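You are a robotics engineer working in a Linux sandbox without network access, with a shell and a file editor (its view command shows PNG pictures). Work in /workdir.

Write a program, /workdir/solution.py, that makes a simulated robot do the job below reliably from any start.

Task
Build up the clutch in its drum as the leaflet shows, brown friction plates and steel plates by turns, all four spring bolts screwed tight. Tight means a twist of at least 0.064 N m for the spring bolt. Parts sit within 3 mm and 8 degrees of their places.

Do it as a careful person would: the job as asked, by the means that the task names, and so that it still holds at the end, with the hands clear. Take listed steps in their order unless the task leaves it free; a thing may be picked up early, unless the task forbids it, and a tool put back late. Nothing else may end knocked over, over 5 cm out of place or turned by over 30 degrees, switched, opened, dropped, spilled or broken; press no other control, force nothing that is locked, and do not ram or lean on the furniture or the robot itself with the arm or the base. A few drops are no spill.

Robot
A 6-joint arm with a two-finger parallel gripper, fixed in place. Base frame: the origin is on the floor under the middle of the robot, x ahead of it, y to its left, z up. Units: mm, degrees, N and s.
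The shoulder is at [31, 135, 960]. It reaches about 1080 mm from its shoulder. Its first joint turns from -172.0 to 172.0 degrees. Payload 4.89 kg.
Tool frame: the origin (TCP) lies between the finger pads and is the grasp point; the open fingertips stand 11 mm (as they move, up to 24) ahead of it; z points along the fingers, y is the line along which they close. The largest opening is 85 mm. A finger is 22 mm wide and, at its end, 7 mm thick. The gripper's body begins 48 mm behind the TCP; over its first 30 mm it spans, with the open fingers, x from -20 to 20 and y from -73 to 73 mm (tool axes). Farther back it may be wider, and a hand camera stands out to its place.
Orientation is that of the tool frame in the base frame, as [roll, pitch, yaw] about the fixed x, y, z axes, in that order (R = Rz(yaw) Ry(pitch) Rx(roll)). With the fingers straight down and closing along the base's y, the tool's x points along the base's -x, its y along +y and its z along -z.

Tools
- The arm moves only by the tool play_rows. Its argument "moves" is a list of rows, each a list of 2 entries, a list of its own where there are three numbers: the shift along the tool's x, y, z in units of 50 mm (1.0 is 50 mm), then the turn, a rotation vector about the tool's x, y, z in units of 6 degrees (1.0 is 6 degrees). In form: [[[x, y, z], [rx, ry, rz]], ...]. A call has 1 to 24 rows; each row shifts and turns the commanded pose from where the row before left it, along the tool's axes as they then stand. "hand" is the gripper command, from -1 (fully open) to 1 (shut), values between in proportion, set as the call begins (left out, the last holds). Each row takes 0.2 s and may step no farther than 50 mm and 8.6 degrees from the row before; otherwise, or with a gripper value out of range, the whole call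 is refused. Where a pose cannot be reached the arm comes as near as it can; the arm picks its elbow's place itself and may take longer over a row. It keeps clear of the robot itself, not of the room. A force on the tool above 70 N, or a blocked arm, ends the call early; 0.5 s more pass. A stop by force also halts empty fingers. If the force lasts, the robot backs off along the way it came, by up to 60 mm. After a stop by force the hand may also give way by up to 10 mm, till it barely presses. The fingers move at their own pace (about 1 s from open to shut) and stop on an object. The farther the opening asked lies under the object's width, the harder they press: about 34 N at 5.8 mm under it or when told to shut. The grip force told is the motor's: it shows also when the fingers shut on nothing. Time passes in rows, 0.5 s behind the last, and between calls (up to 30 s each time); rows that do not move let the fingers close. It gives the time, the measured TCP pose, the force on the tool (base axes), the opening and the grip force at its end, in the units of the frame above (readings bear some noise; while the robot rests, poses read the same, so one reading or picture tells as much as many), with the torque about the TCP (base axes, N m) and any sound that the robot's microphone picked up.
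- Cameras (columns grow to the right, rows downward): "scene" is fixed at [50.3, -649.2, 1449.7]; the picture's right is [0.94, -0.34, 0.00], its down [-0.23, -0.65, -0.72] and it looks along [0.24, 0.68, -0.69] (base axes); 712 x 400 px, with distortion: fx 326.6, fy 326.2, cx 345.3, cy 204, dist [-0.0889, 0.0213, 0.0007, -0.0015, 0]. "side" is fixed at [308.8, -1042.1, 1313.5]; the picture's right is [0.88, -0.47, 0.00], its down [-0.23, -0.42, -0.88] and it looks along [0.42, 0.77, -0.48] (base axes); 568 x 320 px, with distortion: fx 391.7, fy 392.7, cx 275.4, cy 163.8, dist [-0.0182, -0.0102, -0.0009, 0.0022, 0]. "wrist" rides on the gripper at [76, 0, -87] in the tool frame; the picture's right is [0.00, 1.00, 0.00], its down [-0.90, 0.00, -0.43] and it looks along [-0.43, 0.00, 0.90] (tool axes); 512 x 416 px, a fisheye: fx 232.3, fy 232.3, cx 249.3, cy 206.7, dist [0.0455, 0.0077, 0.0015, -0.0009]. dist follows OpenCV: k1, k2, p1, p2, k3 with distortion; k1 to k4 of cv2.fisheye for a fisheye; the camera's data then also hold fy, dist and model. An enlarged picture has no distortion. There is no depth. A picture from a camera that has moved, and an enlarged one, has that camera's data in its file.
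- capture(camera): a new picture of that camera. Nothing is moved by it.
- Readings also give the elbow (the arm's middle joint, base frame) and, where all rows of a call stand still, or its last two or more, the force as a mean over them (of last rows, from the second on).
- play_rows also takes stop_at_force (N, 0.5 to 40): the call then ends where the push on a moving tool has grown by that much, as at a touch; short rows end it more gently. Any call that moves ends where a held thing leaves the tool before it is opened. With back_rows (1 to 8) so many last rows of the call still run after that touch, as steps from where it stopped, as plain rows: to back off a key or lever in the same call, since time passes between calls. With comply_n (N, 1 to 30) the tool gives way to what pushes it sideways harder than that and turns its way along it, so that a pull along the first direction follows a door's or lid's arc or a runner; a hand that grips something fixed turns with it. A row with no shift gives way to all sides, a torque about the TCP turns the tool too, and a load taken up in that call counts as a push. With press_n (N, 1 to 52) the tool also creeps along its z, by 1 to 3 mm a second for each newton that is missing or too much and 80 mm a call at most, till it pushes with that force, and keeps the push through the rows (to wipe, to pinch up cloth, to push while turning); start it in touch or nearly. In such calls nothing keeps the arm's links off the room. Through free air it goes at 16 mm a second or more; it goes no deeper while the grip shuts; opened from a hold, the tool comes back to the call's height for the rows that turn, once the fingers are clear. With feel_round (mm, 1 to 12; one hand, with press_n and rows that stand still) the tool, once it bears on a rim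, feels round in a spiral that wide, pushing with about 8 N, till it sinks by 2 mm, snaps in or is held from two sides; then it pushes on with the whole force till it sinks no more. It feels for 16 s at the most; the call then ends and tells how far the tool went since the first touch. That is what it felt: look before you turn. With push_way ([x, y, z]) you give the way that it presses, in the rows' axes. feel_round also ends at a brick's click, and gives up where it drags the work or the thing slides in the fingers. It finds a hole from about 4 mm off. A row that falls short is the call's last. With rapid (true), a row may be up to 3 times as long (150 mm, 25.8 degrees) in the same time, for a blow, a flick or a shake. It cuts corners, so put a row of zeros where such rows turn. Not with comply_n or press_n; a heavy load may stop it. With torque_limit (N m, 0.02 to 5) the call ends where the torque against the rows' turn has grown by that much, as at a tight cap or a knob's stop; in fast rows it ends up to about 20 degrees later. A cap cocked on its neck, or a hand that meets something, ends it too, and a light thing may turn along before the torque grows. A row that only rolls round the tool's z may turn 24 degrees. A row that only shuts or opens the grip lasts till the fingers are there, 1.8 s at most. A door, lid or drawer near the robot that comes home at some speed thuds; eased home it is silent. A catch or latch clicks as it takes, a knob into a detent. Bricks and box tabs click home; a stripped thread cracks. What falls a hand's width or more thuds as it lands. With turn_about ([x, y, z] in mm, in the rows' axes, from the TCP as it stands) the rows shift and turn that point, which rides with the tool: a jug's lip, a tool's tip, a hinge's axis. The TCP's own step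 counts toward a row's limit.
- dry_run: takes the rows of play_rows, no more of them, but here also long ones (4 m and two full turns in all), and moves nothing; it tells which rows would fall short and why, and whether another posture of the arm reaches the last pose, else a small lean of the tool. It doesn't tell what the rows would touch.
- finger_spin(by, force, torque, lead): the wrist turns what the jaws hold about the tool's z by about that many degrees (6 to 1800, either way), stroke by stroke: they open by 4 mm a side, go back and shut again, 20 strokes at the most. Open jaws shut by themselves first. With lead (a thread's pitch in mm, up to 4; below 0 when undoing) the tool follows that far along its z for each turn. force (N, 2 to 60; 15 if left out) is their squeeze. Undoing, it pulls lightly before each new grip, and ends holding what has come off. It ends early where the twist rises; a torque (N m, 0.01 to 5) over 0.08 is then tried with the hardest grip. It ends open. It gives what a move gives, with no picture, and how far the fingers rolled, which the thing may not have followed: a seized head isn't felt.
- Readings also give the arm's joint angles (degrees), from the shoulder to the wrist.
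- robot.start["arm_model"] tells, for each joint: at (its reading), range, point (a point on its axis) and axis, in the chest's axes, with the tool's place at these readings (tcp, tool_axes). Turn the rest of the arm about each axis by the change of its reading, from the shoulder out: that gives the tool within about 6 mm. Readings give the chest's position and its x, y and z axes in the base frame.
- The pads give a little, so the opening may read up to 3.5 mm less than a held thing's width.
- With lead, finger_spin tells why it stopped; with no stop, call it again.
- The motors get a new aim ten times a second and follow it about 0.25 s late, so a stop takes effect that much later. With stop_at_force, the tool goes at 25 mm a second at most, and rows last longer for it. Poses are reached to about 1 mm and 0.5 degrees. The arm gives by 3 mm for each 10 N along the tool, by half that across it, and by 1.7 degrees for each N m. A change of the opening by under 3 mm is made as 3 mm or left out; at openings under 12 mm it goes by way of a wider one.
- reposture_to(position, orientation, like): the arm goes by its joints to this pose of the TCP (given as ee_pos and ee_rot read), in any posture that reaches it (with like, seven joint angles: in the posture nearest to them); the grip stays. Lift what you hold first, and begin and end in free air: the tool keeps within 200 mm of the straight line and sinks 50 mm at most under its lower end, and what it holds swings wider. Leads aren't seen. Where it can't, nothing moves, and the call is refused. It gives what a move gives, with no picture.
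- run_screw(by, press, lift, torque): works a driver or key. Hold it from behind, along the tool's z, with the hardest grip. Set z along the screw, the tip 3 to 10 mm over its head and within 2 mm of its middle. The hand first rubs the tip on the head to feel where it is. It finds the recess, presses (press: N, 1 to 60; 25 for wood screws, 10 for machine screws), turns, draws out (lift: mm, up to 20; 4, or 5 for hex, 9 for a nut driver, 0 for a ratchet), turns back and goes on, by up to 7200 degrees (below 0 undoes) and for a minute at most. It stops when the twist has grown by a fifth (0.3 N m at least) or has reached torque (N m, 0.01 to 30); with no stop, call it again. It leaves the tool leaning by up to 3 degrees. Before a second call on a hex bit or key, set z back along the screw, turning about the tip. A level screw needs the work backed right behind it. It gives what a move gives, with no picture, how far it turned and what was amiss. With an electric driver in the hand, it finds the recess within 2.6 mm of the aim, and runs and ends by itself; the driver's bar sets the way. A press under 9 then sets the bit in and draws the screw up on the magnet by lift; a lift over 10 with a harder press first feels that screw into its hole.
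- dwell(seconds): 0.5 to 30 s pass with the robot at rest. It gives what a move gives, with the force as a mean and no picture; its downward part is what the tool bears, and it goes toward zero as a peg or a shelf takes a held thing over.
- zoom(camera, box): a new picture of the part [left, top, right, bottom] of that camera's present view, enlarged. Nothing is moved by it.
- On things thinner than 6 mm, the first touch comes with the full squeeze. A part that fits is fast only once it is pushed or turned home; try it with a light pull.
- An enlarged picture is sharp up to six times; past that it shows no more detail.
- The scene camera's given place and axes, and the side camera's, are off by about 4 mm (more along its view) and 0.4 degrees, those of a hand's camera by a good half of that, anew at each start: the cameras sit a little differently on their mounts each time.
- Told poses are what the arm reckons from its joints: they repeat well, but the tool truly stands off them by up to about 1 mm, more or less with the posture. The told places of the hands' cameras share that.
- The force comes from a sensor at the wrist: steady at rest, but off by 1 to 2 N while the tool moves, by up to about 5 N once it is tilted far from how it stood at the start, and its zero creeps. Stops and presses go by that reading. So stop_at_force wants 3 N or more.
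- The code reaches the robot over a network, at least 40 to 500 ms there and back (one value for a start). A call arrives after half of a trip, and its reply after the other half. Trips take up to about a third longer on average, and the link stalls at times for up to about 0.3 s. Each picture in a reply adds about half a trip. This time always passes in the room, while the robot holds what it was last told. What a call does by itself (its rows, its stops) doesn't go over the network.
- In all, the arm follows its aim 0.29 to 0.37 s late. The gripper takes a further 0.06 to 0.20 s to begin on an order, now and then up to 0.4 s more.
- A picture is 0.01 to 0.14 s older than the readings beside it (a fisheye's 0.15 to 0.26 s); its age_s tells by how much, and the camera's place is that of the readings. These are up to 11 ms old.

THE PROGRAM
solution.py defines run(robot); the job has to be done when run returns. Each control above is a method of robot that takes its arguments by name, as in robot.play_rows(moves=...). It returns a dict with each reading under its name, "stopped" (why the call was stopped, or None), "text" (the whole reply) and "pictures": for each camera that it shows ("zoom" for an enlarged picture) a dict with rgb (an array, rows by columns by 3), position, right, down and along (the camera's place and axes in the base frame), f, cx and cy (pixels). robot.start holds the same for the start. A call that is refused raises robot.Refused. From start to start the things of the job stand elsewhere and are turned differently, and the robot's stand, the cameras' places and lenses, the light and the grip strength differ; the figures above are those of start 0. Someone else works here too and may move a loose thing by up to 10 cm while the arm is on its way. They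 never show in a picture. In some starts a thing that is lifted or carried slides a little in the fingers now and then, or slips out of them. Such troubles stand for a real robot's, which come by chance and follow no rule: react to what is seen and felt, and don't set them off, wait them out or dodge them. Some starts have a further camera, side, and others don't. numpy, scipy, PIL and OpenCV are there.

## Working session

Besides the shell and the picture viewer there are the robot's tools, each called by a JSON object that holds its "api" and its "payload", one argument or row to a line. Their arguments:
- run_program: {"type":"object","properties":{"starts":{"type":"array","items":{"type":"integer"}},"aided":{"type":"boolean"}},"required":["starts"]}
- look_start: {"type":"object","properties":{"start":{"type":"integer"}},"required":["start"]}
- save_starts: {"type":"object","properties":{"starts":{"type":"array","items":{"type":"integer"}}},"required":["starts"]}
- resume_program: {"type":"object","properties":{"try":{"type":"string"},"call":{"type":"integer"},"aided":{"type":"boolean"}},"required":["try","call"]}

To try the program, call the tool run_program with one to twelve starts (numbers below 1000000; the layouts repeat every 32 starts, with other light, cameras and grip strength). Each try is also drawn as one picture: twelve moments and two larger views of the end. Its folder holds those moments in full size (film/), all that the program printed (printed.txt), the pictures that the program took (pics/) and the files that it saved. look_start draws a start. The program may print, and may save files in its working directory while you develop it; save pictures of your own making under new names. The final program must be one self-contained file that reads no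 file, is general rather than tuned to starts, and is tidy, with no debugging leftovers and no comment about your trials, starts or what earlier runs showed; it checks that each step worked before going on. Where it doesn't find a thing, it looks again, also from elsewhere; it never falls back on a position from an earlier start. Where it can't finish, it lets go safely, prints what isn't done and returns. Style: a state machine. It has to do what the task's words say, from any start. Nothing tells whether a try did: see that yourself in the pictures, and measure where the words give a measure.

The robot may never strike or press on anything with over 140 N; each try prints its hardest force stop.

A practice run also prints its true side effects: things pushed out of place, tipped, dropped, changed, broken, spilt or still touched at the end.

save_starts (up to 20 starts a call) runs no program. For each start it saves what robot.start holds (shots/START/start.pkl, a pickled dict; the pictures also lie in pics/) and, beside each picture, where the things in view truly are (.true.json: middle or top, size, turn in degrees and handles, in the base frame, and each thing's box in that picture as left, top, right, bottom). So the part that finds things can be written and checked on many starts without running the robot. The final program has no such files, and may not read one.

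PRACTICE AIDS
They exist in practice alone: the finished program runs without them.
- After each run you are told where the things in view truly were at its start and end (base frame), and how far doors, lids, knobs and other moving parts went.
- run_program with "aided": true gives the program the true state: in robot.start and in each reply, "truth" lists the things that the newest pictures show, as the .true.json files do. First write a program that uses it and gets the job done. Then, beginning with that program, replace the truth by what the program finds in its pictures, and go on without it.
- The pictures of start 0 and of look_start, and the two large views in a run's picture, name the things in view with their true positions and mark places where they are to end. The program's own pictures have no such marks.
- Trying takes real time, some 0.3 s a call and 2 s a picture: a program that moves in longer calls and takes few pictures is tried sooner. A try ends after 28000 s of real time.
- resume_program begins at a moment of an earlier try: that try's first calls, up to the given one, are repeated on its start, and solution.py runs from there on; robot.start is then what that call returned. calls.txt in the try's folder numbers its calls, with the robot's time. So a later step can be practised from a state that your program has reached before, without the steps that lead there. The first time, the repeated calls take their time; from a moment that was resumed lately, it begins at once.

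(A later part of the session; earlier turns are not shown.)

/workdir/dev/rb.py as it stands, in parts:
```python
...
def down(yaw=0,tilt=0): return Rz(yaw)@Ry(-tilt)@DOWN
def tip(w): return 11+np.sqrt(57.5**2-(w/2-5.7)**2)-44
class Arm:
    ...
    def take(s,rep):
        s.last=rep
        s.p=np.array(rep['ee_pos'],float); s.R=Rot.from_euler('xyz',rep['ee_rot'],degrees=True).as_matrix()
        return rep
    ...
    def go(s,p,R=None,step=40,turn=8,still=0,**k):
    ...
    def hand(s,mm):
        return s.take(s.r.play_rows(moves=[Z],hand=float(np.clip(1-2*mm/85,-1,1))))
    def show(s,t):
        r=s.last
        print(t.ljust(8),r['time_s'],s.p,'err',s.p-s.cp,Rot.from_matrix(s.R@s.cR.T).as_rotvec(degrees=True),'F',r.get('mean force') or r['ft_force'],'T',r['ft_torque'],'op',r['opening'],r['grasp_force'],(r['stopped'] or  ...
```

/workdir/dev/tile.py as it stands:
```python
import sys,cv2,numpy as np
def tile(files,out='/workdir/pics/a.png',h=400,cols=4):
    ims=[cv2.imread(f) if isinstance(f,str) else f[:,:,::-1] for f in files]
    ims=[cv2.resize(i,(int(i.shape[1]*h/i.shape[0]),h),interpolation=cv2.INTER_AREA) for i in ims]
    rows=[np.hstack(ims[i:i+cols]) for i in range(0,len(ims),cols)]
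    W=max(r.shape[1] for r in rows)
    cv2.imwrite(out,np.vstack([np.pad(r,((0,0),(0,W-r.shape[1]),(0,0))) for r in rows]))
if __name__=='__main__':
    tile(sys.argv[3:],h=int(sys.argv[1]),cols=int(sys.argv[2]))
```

View /workdir/pics/a.png

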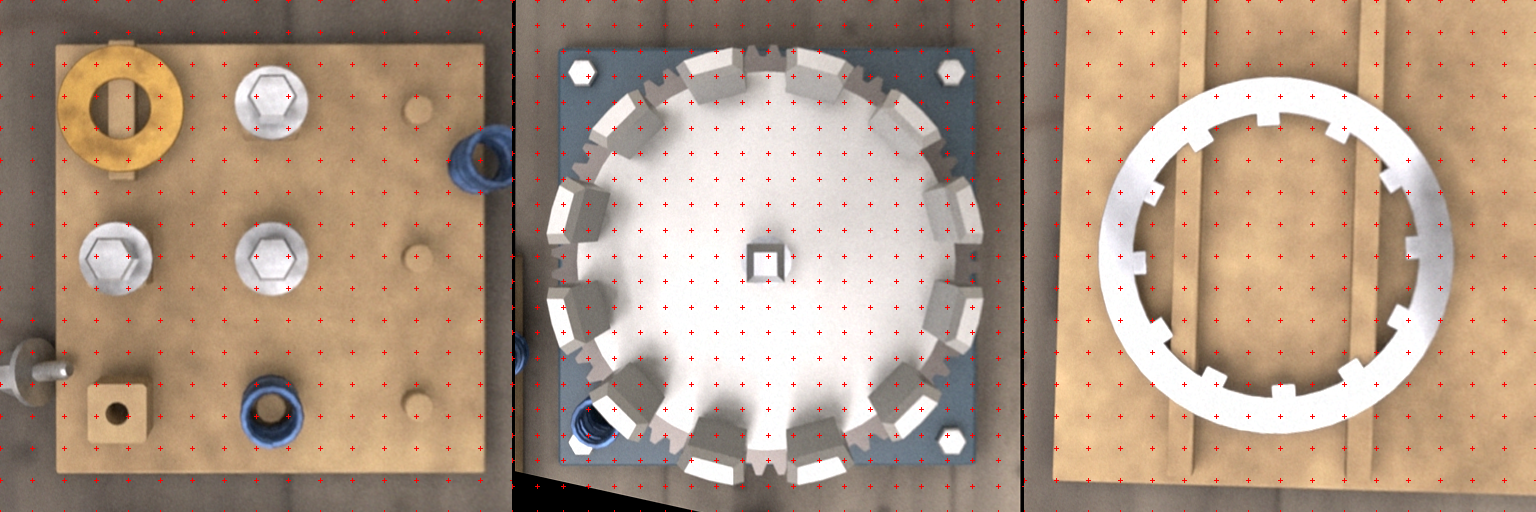

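```bash
cd /workdir && cat > solution.py <<'EOF'
import sys; sys.path.insert(0,'/workdir/dev')
from rb import *
import geo, pickle, time
def run(robot):
    a=Arm(robot); show=a.show
    D=np.array([819.9,-215.1]); H=880
    def at(xy,z): return [xy[0],xy[1],z]
    def pic(): robot.zoom(camera='wrist',box=[130,110,370,350])
    def fine(p,R=None):
        a.go(p,R,still=2)
        e=a.p-p
        if np.hypot(e[0],e[1])>.35: a.go(a.cp-[e[0],e[1],0],still=2)
    def dz(z,**k): return a.go(at(a.cp,z),**k)
    # washer
    W=[609.5,-236]
    a.go(at(W,H),down(90)); a.hand(45); fine(at(W,790)); dz(754.5+tip(38),still=1); show('w in'); a.hand(30); show('w grip')
    dz(H,step=25); a.go(at(D,H)); fine(at(D,806+tip(38))); pic(); dz(780.5+tip(38),step=5,stop_at_force=5); show('w down'); a.hand(44); dz(H); pic()
    # hub
    U=[626.3,-126.95]
    a.go(at(U,H),down(41)); a.hand(74); fine(at(U,815)); dz(768+tip(64),still=1); show('h in'); a.hand(0); show('h grip')
    dz(H,step=25); show('h up'); a.go(at(D,H),down(45)); fine(at(D,816+28+tip(64))); pic(); dz(782+28+tip(64)-2,step=5,stop_at_force=8); show('h down'); a.hand(72); dz(H,still=1); pic()
    # friction plate
    F=[669.7,55.7]
    a.go(at(F,H),down(1.6)); a.hand(66); fine(at(F,800)); dz(754+tip(73),still=1); show('f in'); a.hand(78); show('f grip')
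    dz(H,step=25); a.go(at(D,H),down(0)); fine(at(D,815+tip(73))); pic(); dz(805.5+tip(73),step=5,stop_at_force=5); show('f down'); pic(); a.hand(70); show('f rel'); dz(H,still=1); pic()
    # steel plate
    S=[660.3,-596.8]
    a.go(at(S,H),down(3.2)); a.hand(60); fine(at(S,800)); dz(754.5+tip(67),still=1); show('s in'); a.hand(72); show('s grip')
    dz(H,step=25); a.go(at(D,H),down(0)); fine(at(D,815+tip(67))); pic(); dz(805.5+tip(67),step=5,stop_at_force=5); show('s down'); pic(); a.hand(64); show('s rel'); dz(H,still=1); pic()
    # pressure plate
    P=[791.4,-446.2]
    a.go(at(P,H),down(17.6)); a.hand(30); fine(at(P,815)); dz(766+tip(20),still=1); show('p in'); a.hand(0); show('p grip')
    dz(H,step=25); a.go(at(D,H),down(0)); fine(at(D,837+7+tip(20))); pic(); dz(805+7+tip(20)-2,step=5,stop_at_force=8); show('p down'); a.hand(25); dz(H,still=1); pic()
    # spring
    Q=D+18.4*np.array([-1,-1]); G=[654.8,-325.9]
    a.go(at(G,H),down(0)); a.hand(28); fine(at(G,805)); dz(759+tip(19),still=1); show('g in'); a.hand(15); show('g grip')
    dz(H,step=25); a.go(at(Q,H),down(45)); fine(at(Q,836+10+tip(19))); pic(); dz(809+10+tip(19)-1,step=5,stop_at_force=5); show('g down'); a.hand(25); dz(H,still=1); pic()
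    # bolt
    B=[654.8,-280.8]
    a.go(at(B,H),down(0)); a.hand(20); fine(at(B,810)); dz(769+tip(12),still=1); show('b in'); a.hand(0); show('b grip')
    dz(H,step=25); a.go(at(Q,H),down(45)); fine(at(Q,836+16+tip(12))); pic(); dz(820+16+tip(12),step=3,stop_at_force=4); show('b down'); pic()
EOF
```

```text
(no output)
```

{"api": "run_program", "payload": {
  "starts": [0]
}}

```text
start 0: the program ran to its end; ended at 143 s after 97 calls; force stops 0; side effects: spring bolt is still touched; picture: runs/008_start0/film.png
truly, at the start (base frame, mm): bronze thrust washer middle [610.0, -236.0, 758.0], turned -90.0 degrees; clutch hub middle [626.0, -127.0, 765.0], turned -94.0 degrees; brown friction plate middle [692.0, 204.0, 759.0], turned -98.0 degrees; steel plate middle [826.0, -452.0, 758.0], turned -85.0 degrees; brown friction plate middle [669.0, 56.0, 759.0], turned -88.0 degrees; steel plate middle [821.0, -602.0, 758.0], turned -71.0 degrees; brown friction plate middle [850.0, 180.0, 759.0], turned -78.0 degrees; steel plate middle [661.0, -597.0, 758.0], turned -57.0 degrees; brown friction plate middle [828.0, 32.0, 759.0], turned -68.0 degrees; pressure plate middle [792.0, -446.0, 769.0], turned 18.0 degrees; blue clutch spring middle [719.0, -252.0, 760.0], turned 173.0 degrees; blue clutch spring middle [759.0, -274.0, 759.0], turned 72.0 degrees; blue clutch spring middle [813.0, -329.0, 751.0], turned 178.0 degrees; blue clutch spring middle [655.0, -326.0, 760.0], turned -90.0 degrees; spring bolt middle [655.0, -236.0, 765.0], turned -90.0 degrees; spring bolt middle [655.0, -281.0, 765.0], turned -90.0 degrees
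truly, at the end (base frame, mm): bronze thrust washer middle [821.0, -215.0, 781.0], turned -90.0 degrees; clutch hub middle [820.0, -215.0, 807.0], turned -90.0 degrees; brown friction plate middle [692.0, 204.0, 759.0], turned -98.0 degrees; steel plate middle [826.0, -452.0, 758.0], turned -85.0 degrees; brown friction plate middle [820.0, -215.0, 788.0], turned -90.0 degrees; steel plate middle [821.0, -602.0, 758.0], turned -71.0 degrees; brown friction plate middle [850.0, 180.0, 759.0], turned -78.0 degrees; steel plate middle [820.0, -215.0, 790.0], turned -60.0 degrees; brown friction plate middle [828.0, 32.0, 759.0], turned -68.0 degrees; pressure plate middle [820.0, -215.0, 815.0], turned 0.0 degrees; blue clutch spring middle [719.0, -252.0, 760.0], turned 173.0 degrees; blue clutch spring middle [759.0, -274.0, 759.0], turned 72.0 degrees; blue clutch spring middle [813.0, -329.0, 751.0], turned 178.0 degrees; blue clutch spring middle [801.0, -233.0, 820.0], turned -45.0 degrees; spring bolt middle [656.0, -236.0, 765.0], turned -90.0 degrees; spring bolt middle [802.0, -233.0, 844.0], turned -45.0 degrees
e force on the tool changed by as much as was aske []
f in     50.9 [669.9  55.7 771.2] err [-0.3  -0.3   1.64] [0.3  0.01 0.  ] F [-0.4, -1.1, 5.1] T [0.33, 0.07, 0.03] op 66.4 1.4  []
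f grip   52.5 [670.   55.5 771. ] err [-0.2  -0.5   1.44] [ 0.5   0.11 -0.  ] F [0.28, -0.59, 0.47] T [0.07, 0.07, 0.02] op 78.0 0.1  []
f down   61.5 [ 820.2 -215.1  820.7] err [ 0.3   0.   -0.36] [0.2 0.1 0.1] F [-0.1, -1.1, 1.2] T [0.14, 0.03, -0.01] op 78.0 0.1  []
f rel    63.6 [ 820.  -214.7  821.6] err [0.1  0.4  0.54] [-0.1 -0.   0.1] F [-0.33, -0.97, 2.06] T [0.06, -0.07, 0.0] op 70.5 0.3  []
s in     73.9 [ 660.9 -597.2  772.6] err [ 0.6  -0.4   0.77] [-0.2  -0.01  0.2 ] F [0.2, -0.6, 2.2] T [0.08, 0.0, 0.0] op 60.5 0.2  []
s grip   75.3 [ 660.9 -597.2  772.1] err [ 0.6  -0.4   0.27] [-0.2  -0.01  0.2 ] F [-0.19, -0.23, 1.13] T [0.01, -0.09, 0.02] op 72.4 0.0  []
s down   83.2 [ 819.7 -215.3  822.5] err [-0.2  -0.2  -0.33] [-0.1 -0.1  0.2] F [0.7, -1.1, 0.4] T [0.16, 0.1, 0.03] op 72.4 0.0  []
s rel    85.5 [ 819.5 -215.3  823.4] err [-0.4  -0.2   0.57] [-0.1 -0.1  0.2] F [-0.23, -0.37, 2.35] T [0.0, 0.09, 0.03] op 64.0 0.3  []
p in     93.5 [ 791.3 -446.3  790.2] err [-0.1  -0.1  -0.14] [-0.06  0.19 -0.2 ] F [0.3, -0.1, 0.7] T [0.03, 0.03, 0.01] op 30.0 0.0  []
p grip   95.1 [ 791.3 -446.3  790.4] err [-0.1  -0.1   0.06] [-0.06  0.19 -0.2 ] F [0.32, -0.15, 0.87] T [0.02, 0.01, 0.02] op 20.8 34.0  []
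p down   103.9 [ 821.  -215.1  836.2] err [0.8  0.3  1.86] [ 0.  -0.2  0.2] F [-0.1, 0.0, 5.7] T [-0.02, 0.14, 0.01] op 20.8 33.8  []
g in     113.5 [ 654.6 -326.1  782.6] err [-0.2  -0.2  -0.77] [ 0.  -0.2  0.2] F [0.5, -0.8, 1.4] T [0.11, 0.07, 0.01] op 27.6 0.0  []
g grip   115.3 [ 654.6 -326.1  782.7] err [-0.2  -0.2  -0.67] [ 0.  -0.2  0.2] F [0.38, -0.82, 1.5] T [0.09, 0.04, 0.01] op 18.9 19.2  []
g down   122.9 [ 801.2 -233.3  842.7] err [-0.3  0.2  0. ] [-0.  -0.   0.2] F [0.4, -1.3, 1.7] T [0.19, 0.03, 0.01] op 18.9 19.1 stopped in row 6: the force on the tool changed by as much as was aske []
b in     133.0 [ 654.2 -280.8  793.4] err [-0.2 -0.3 -0.1] [-0.2 -0.1 -0.2] F [0.6, -0.4, 1.4] T [0.06, 0.06, 0.03] op 20.0 0.0  []
b grip   134.4 [ 654.2 -280.8  793.5] err [-0.2 -0.3  0. ] [-0.2 -0.1 -0.2] F [0.38, -0.66, 1.32] T [0.07, 0.01, 0.03] op 12.0 33.3  []
b down   142.5 [ 801.8 -233.9  872.1] err [ 0.  -0.1  0. ] [ 0.07  0.07 -0.1 ] F [0.0, -0.3, 1.3] T [0.05, 0.02, 0.01] op 12.0 34.3 stopped in row 4: the force on the tool changed by as much as was aske []
```

```bash
cd /workdir; R=$(ls -d runs/* | tail -1); head -8 $R/printed.txt; tail -2 $R/calls.txt; python3 dev/tile.py 380 4 $(ls $R/pics/*.png | grep -v 000_)
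```

```text
w in     9.5 [ 609.2 -235.9  777.8] err [ 0.1  -0.2   0.36] [ 0.1  0.1 -0.1] F [-0.2, -0.5, 1.5] T [0.08, -0.01, 0.01] op 45.2 0.0  []
w grip   11.5 [ 609.2 -235.9  778.1] err [ 0.1  -0.2   0.66] [ 0.   0.1 -0.1] F [-0.16, -0.63, 1.6] T [0.1, -0.07, 0.01] op 38.0 32.9  []
w down   19.1 [ 820.2 -215.1  804. ] err [0.3  0.   0.56] [ 0.   0.1 -0.1] F [0.0, -0.9, 1.4] T [0.15, 0.0, 0.02] op 38.0 32.7  []
h in     30.2 [ 626.5 -128.2  787. ] err [ 0.   -0.9   0.87] [ 0.06 -0.22  0.3 ] F [0.1, -0.5, 0.6] T [0.07, 0.02, 0.02] op 74.8 0.0  []
h grip   32.2 [ 626.5 -128.1  787.2] err [ 0.   -0.8   1.07] [ 0.06 -0.22  0.3 ] F [-0.12, -0.52, 1.23] T [0.07, -0.12, 0.02] op 63.6 33.6  []
h up     33.8 [ 626.2 -127.9  880.9] err [-0.3 -0.6  0.9] [ 0.06 -0.22  0.3 ] F [-0.2, -0.6, -1.2] T [0.08, -0.05, 0.0] op 63.6 33.7  []
h down   40.1 [ 820.3 -215.3  829.3] err [ 0.4 -0.2  0. ] [-0.07  0.07  0.  ] F [0.8, -0.3, -0.7] T [0.05, 0.1, 0.02] op 63.6 33.3 stopped in row 8: the force on the tool changed by as much as was aske []
f in     50.9 [669.9  55.7 771.2] err [-0.3  -0.3   1.64] [0.3  0.01 0.  ] F [-0.4, -1.1, 5.1] T [0.33, 0.07, 0.03] op 66.4 1.4  []
96 142.5 s play_rows
97 142.7 s zoom
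```

View /workdir/pics/a.png

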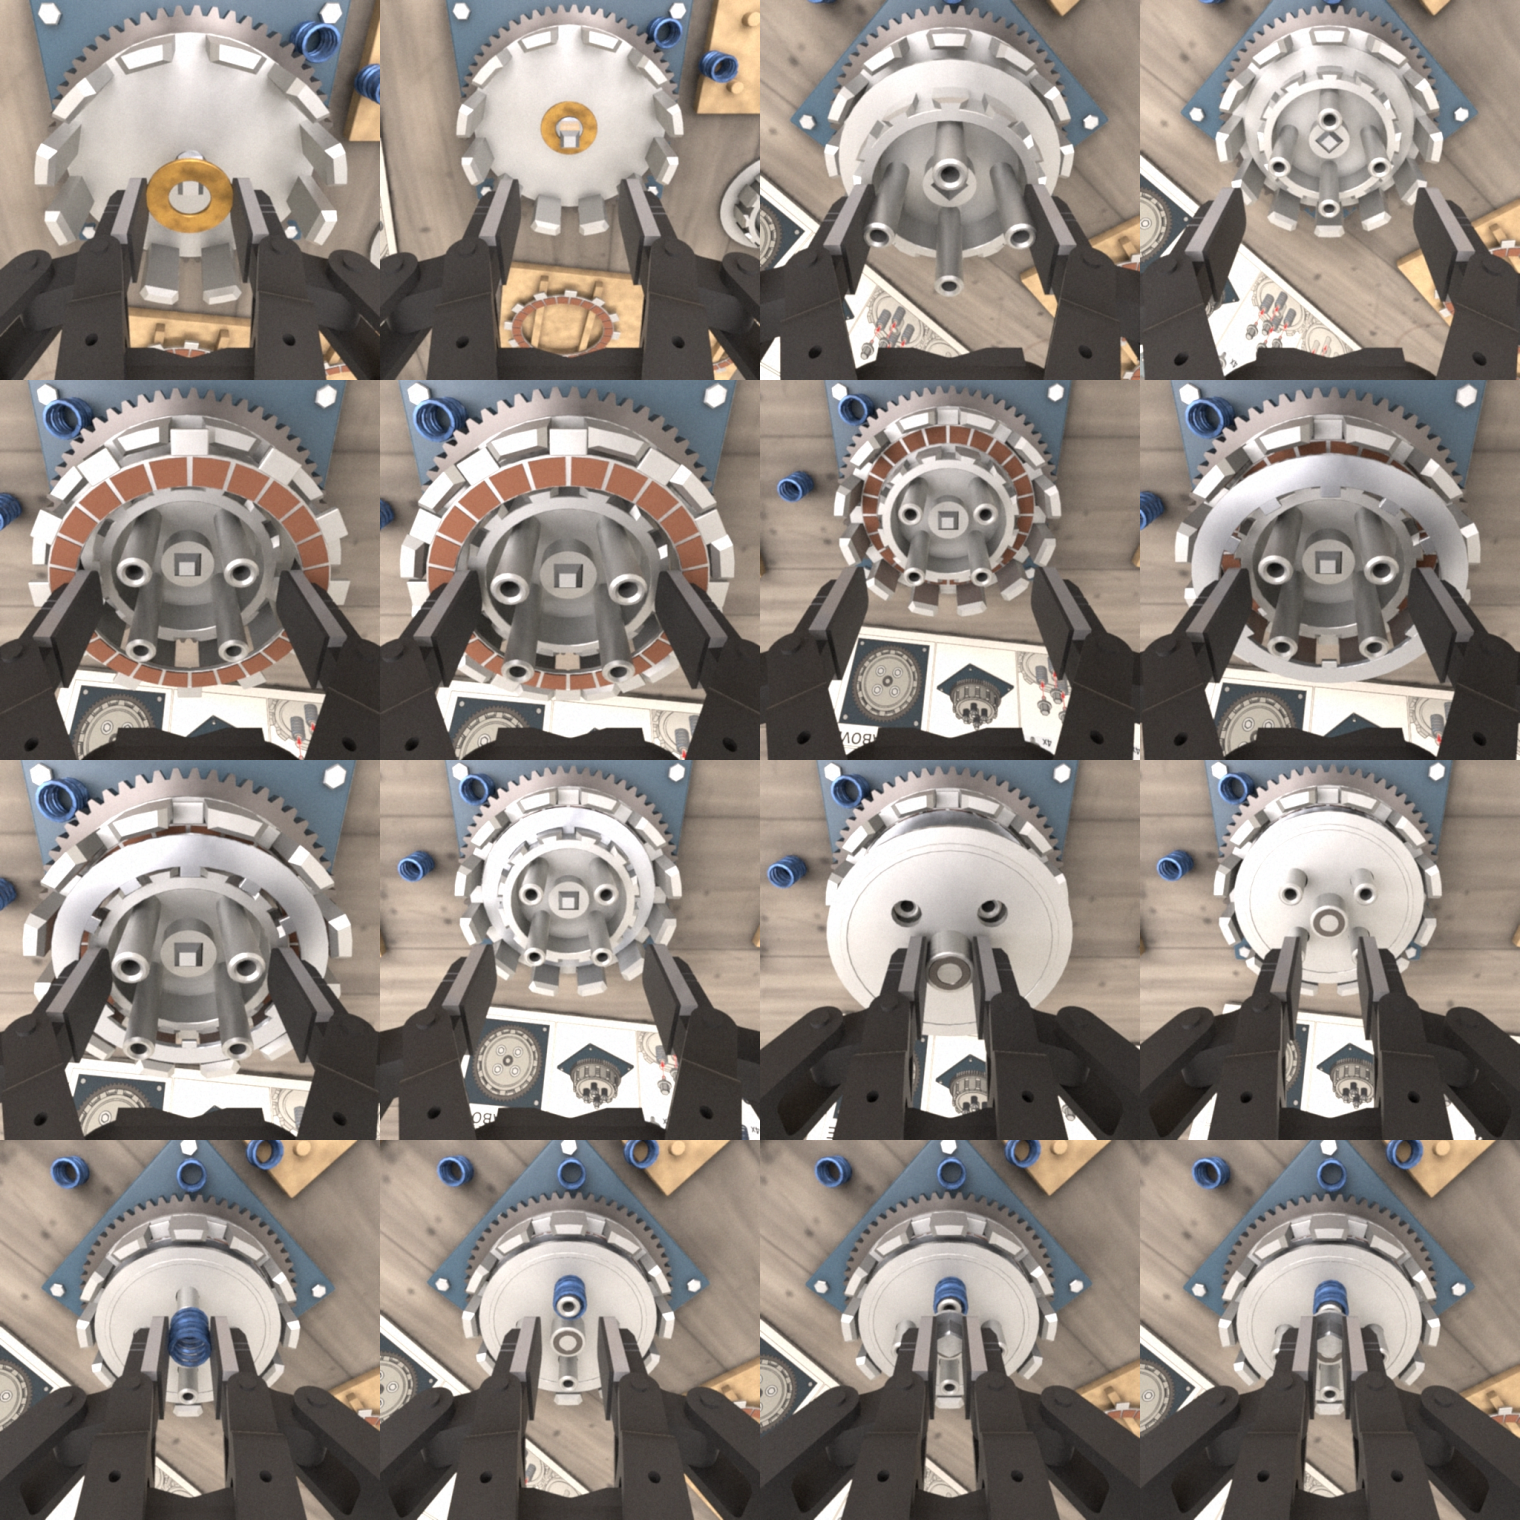

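```bash
cd /workdir && cat > solution.py <<'EOF'
import sys; sys.path.insert(0,'/workdir/dev')
from rb import *
import geo, pickle, time
def run(robot):
    robot.start=robot.dwell(seconds=.5)
    a=Arm(robot); show=a.show
    def pic(): robot.zoom(camera='wrist',box=[190,170,310,290])
    show('start')
    a.go(a.cp-[0,0,1.5],still=2); show('press')
    for i in range(5):
        r=a.take(robot.finger_spin(by=1080,lead=1.0,torque=0.12,force=20)); show('spin'); print({k:v for k,v in r.items() if k not in('text','pictures','elbow','chest position','chest axes','ee_pos','ee_rot','ft_force','ft_torque','opening','grasp_force')})
        pic()
EOF
```

```text
(no output)
```

{"api": "resume_program", "payload": {
  "try": "008_start0",
  "call": 97
}}

```text
start 0: the program ran to its end; ended at 331 s after 12 calls; force stops 0; side effects: none; picture: runs/009_start0/film.png
truly, at the start (base frame, mm): bronze thrust washer middle [610.0, -236.0, 758.0], turned -90.0 degrees; clutch hub middle [626.0, -127.0, 765.0], turned -94.0 degrees; brown friction plate middle [692.0, 204.0, 759.0], turned -98.0 degrees; steel plate middle [826.0, -452.0, 758.0], turned -85.0 degrees; brown friction plate middle [669.0, 56.0, 759.0], turned -88.0 degrees; steel plate middle [821.0, -602.0, 758.0], turned -71.0 degrees; brown friction plate middle [850.0, 180.0, 759.0], turned -78.0 degrees; steel plate middle [661.0, -597.0, 758.0], turned -57.0 degrees; brown friction plate middle [828.0, 32.0, 759.0], turned -68.0 degrees; pressure plate middle [792.0, -446.0, 769.0], turned 18.0 degrees; blue clutch spring middle [719.0, -252.0, 760.0], turned 173.0 degrees; blue clutch spring middle [759.0, -274.0, 759.0], turned 72.0 degrees; blue clutch spring middle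 [813.0, -329.0, 751.0], turned 178.0 degrees; blue clutch spring middle [655.0, -326.0, 760.0], turned -90.0 degrees; spring bolt middle [655.0, -236.0, 765.0], turned -90.0 degrees; spring bolt middle [655.0, -281.0, 765.0], turned -90.0 degrees
truly, at the end (base frame, mm): bronze thrust washer middle [820.0, -215.0, 781.0], turned -90.0 degrees; clutch hub middle [820.0, -215.0, 807.0], turned -94.0 degrees; brown friction plate middle [692.0, 204.0, 759.0], turned -98.0 degrees; steel plate middle [826.0, -452.0, 758.0], turned -85.0 degrees; brown friction plate middle [820.0, -215.0, 788.0], turned -90.0 degrees; steel plate middle [821.0, -602.0, 758.0], turned -71.0 degrees; brown friction plate middle [850.0, 180.0, 759.0], turned -78.0 degrees; steel plate middle [820.0, -215.0, 790.0], turned -63.0 degrees; brown friction plate middle [828.0, 32.0, 759.0], turned -68.0 degrees; pressure plate middle [820.0, -215.0, 815.0], turned -4.0 degrees; blue clutch spring middle [719.0, -252.0, 760.0], turned 173.0 degrees; blue clutch spring middle [759.0, -274.0, 759.0], turned 72.0 degrees; blue clutch spring middle [813.0, -329.0, 751.0], turned 178.0 degrees; blue clutch spring middle [800.0, -232.0, 820.0], turned -48.0 degrees; spring bolt middle [656.0, -236.0, 765.0], turned -90.0 degrees; spring bolt middle [800.0, -232.0, 833.0], turned 91.0 degrees
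start    144.0 [ 801.7 -234.3  872.4] err [0. 0. 0.] [0. 0. 0.] F [0.84, -0.25, 0.28] T [0.07, 0.1, 0.01] op 12.0 34.1  []
press    145.4 [ 801.6 -234.   871.2] err [-0.1  0.3  0.3] [0. 0. 0.] F [0.79, -0.08, 0.35] T [0.02, 0.09, 0.01] op 12.0 34.2  []
spin     208.4 [ 800.2 -233.9  868.4] err [-1.5  0.4 -2.5] [  0.89   0.66 180.  ] F [0.61, -0.25, 0.66] T [0.03, 0.06, 0.02] op 18.9 0.1  []
{'stopped': None, 'time_s': 208.4, 'mean force': [0.61, -0.25, 0.66], 'joint angles': [-27.3, 45.4, 0.0, 66.7, 111.9, 90.7, 107.9], 'fingers rolled': 1080.0, 'strokes': 7}
spin     269.6 [ 800.9 -233.9  866.8] err [-0.8  0.4 -4.1] [  0.88   0.26 139.2 ] F [0.19, -0.02, 0.46] T [0.0, 0.0, 0.01] op 18.9 0.0  []
{'stopped': None, 'time_s': 269.6, 'mean force': [0.19, -0.02, 0.46], 'joint angles': [-27.3, 45.7, 0.0, 66.2, 111.4, 90.4, 148.5], 'fingers rolled': 940.0, 'strokes': 6}
spin     306.0 [ 800.2 -233.5  866.5] err [-1.5  0.8 -4.4] [  -0.55    0.24 -165.2 ] F [0.3, -0.65, 0.45] T [0.08, 0.05, 0.02] op 18.9 0.0 the twist at the wrist rose to the torque asked for []
{'stopped': 'the twist at the wrist rose to the torque asked for', 'time_s': 306.0, 'mean force': [0.3, -0.65, 0.45], 'joint angles': [-27.4, 45.5, 0.0, 66.8, 112.0, 90.0, 92.8], 'fingers rolled': 306.0, 'strokes': 4}
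spin     318.4 [ 800.  -233.5  866.5] err [-1.7  0.8 -4.4] [  -0.66    0.34 -166.4 ] F [0.12, -1.02, 0.32] T [0.15, -0.03, 0.0] op 18.9 0.0 the twist at the wrist rose to the torque asked for []
{'stopped': 'the twist at the wrist rose to the torque asked for', 'time_s': 318.4, 'mean force': [0.12, -1.02, 0.32], 'joint angles': [-27.5, 45.5, 0.0, 66.8, 111.9, 90.0, 94.1], 'fingers rolled': 1.0, 'strokes': 2}
spin     330.2 [ 800.  -233.5  866.6] err [-1.7  0.8 -4.3] [  -0.66    0.34 -166.1 ] F [0.6, -0.34, 0.76] T [0.04, 0.08, 0.01] op 18.9 0.1 the twist at the wrist rose to the torque asked for []
{'stopped': 'the twist at the wrist rose to the torque asked for', 'time_s': 330.2, 'mean force': [0.6, -0.34, 0.76], 'joint angles': [-27.5, 45.5, 0.0, 66.8, 111.9, 90.1, 93.8], 'fingers rolled': 1.0, 'strokes': 2}
```

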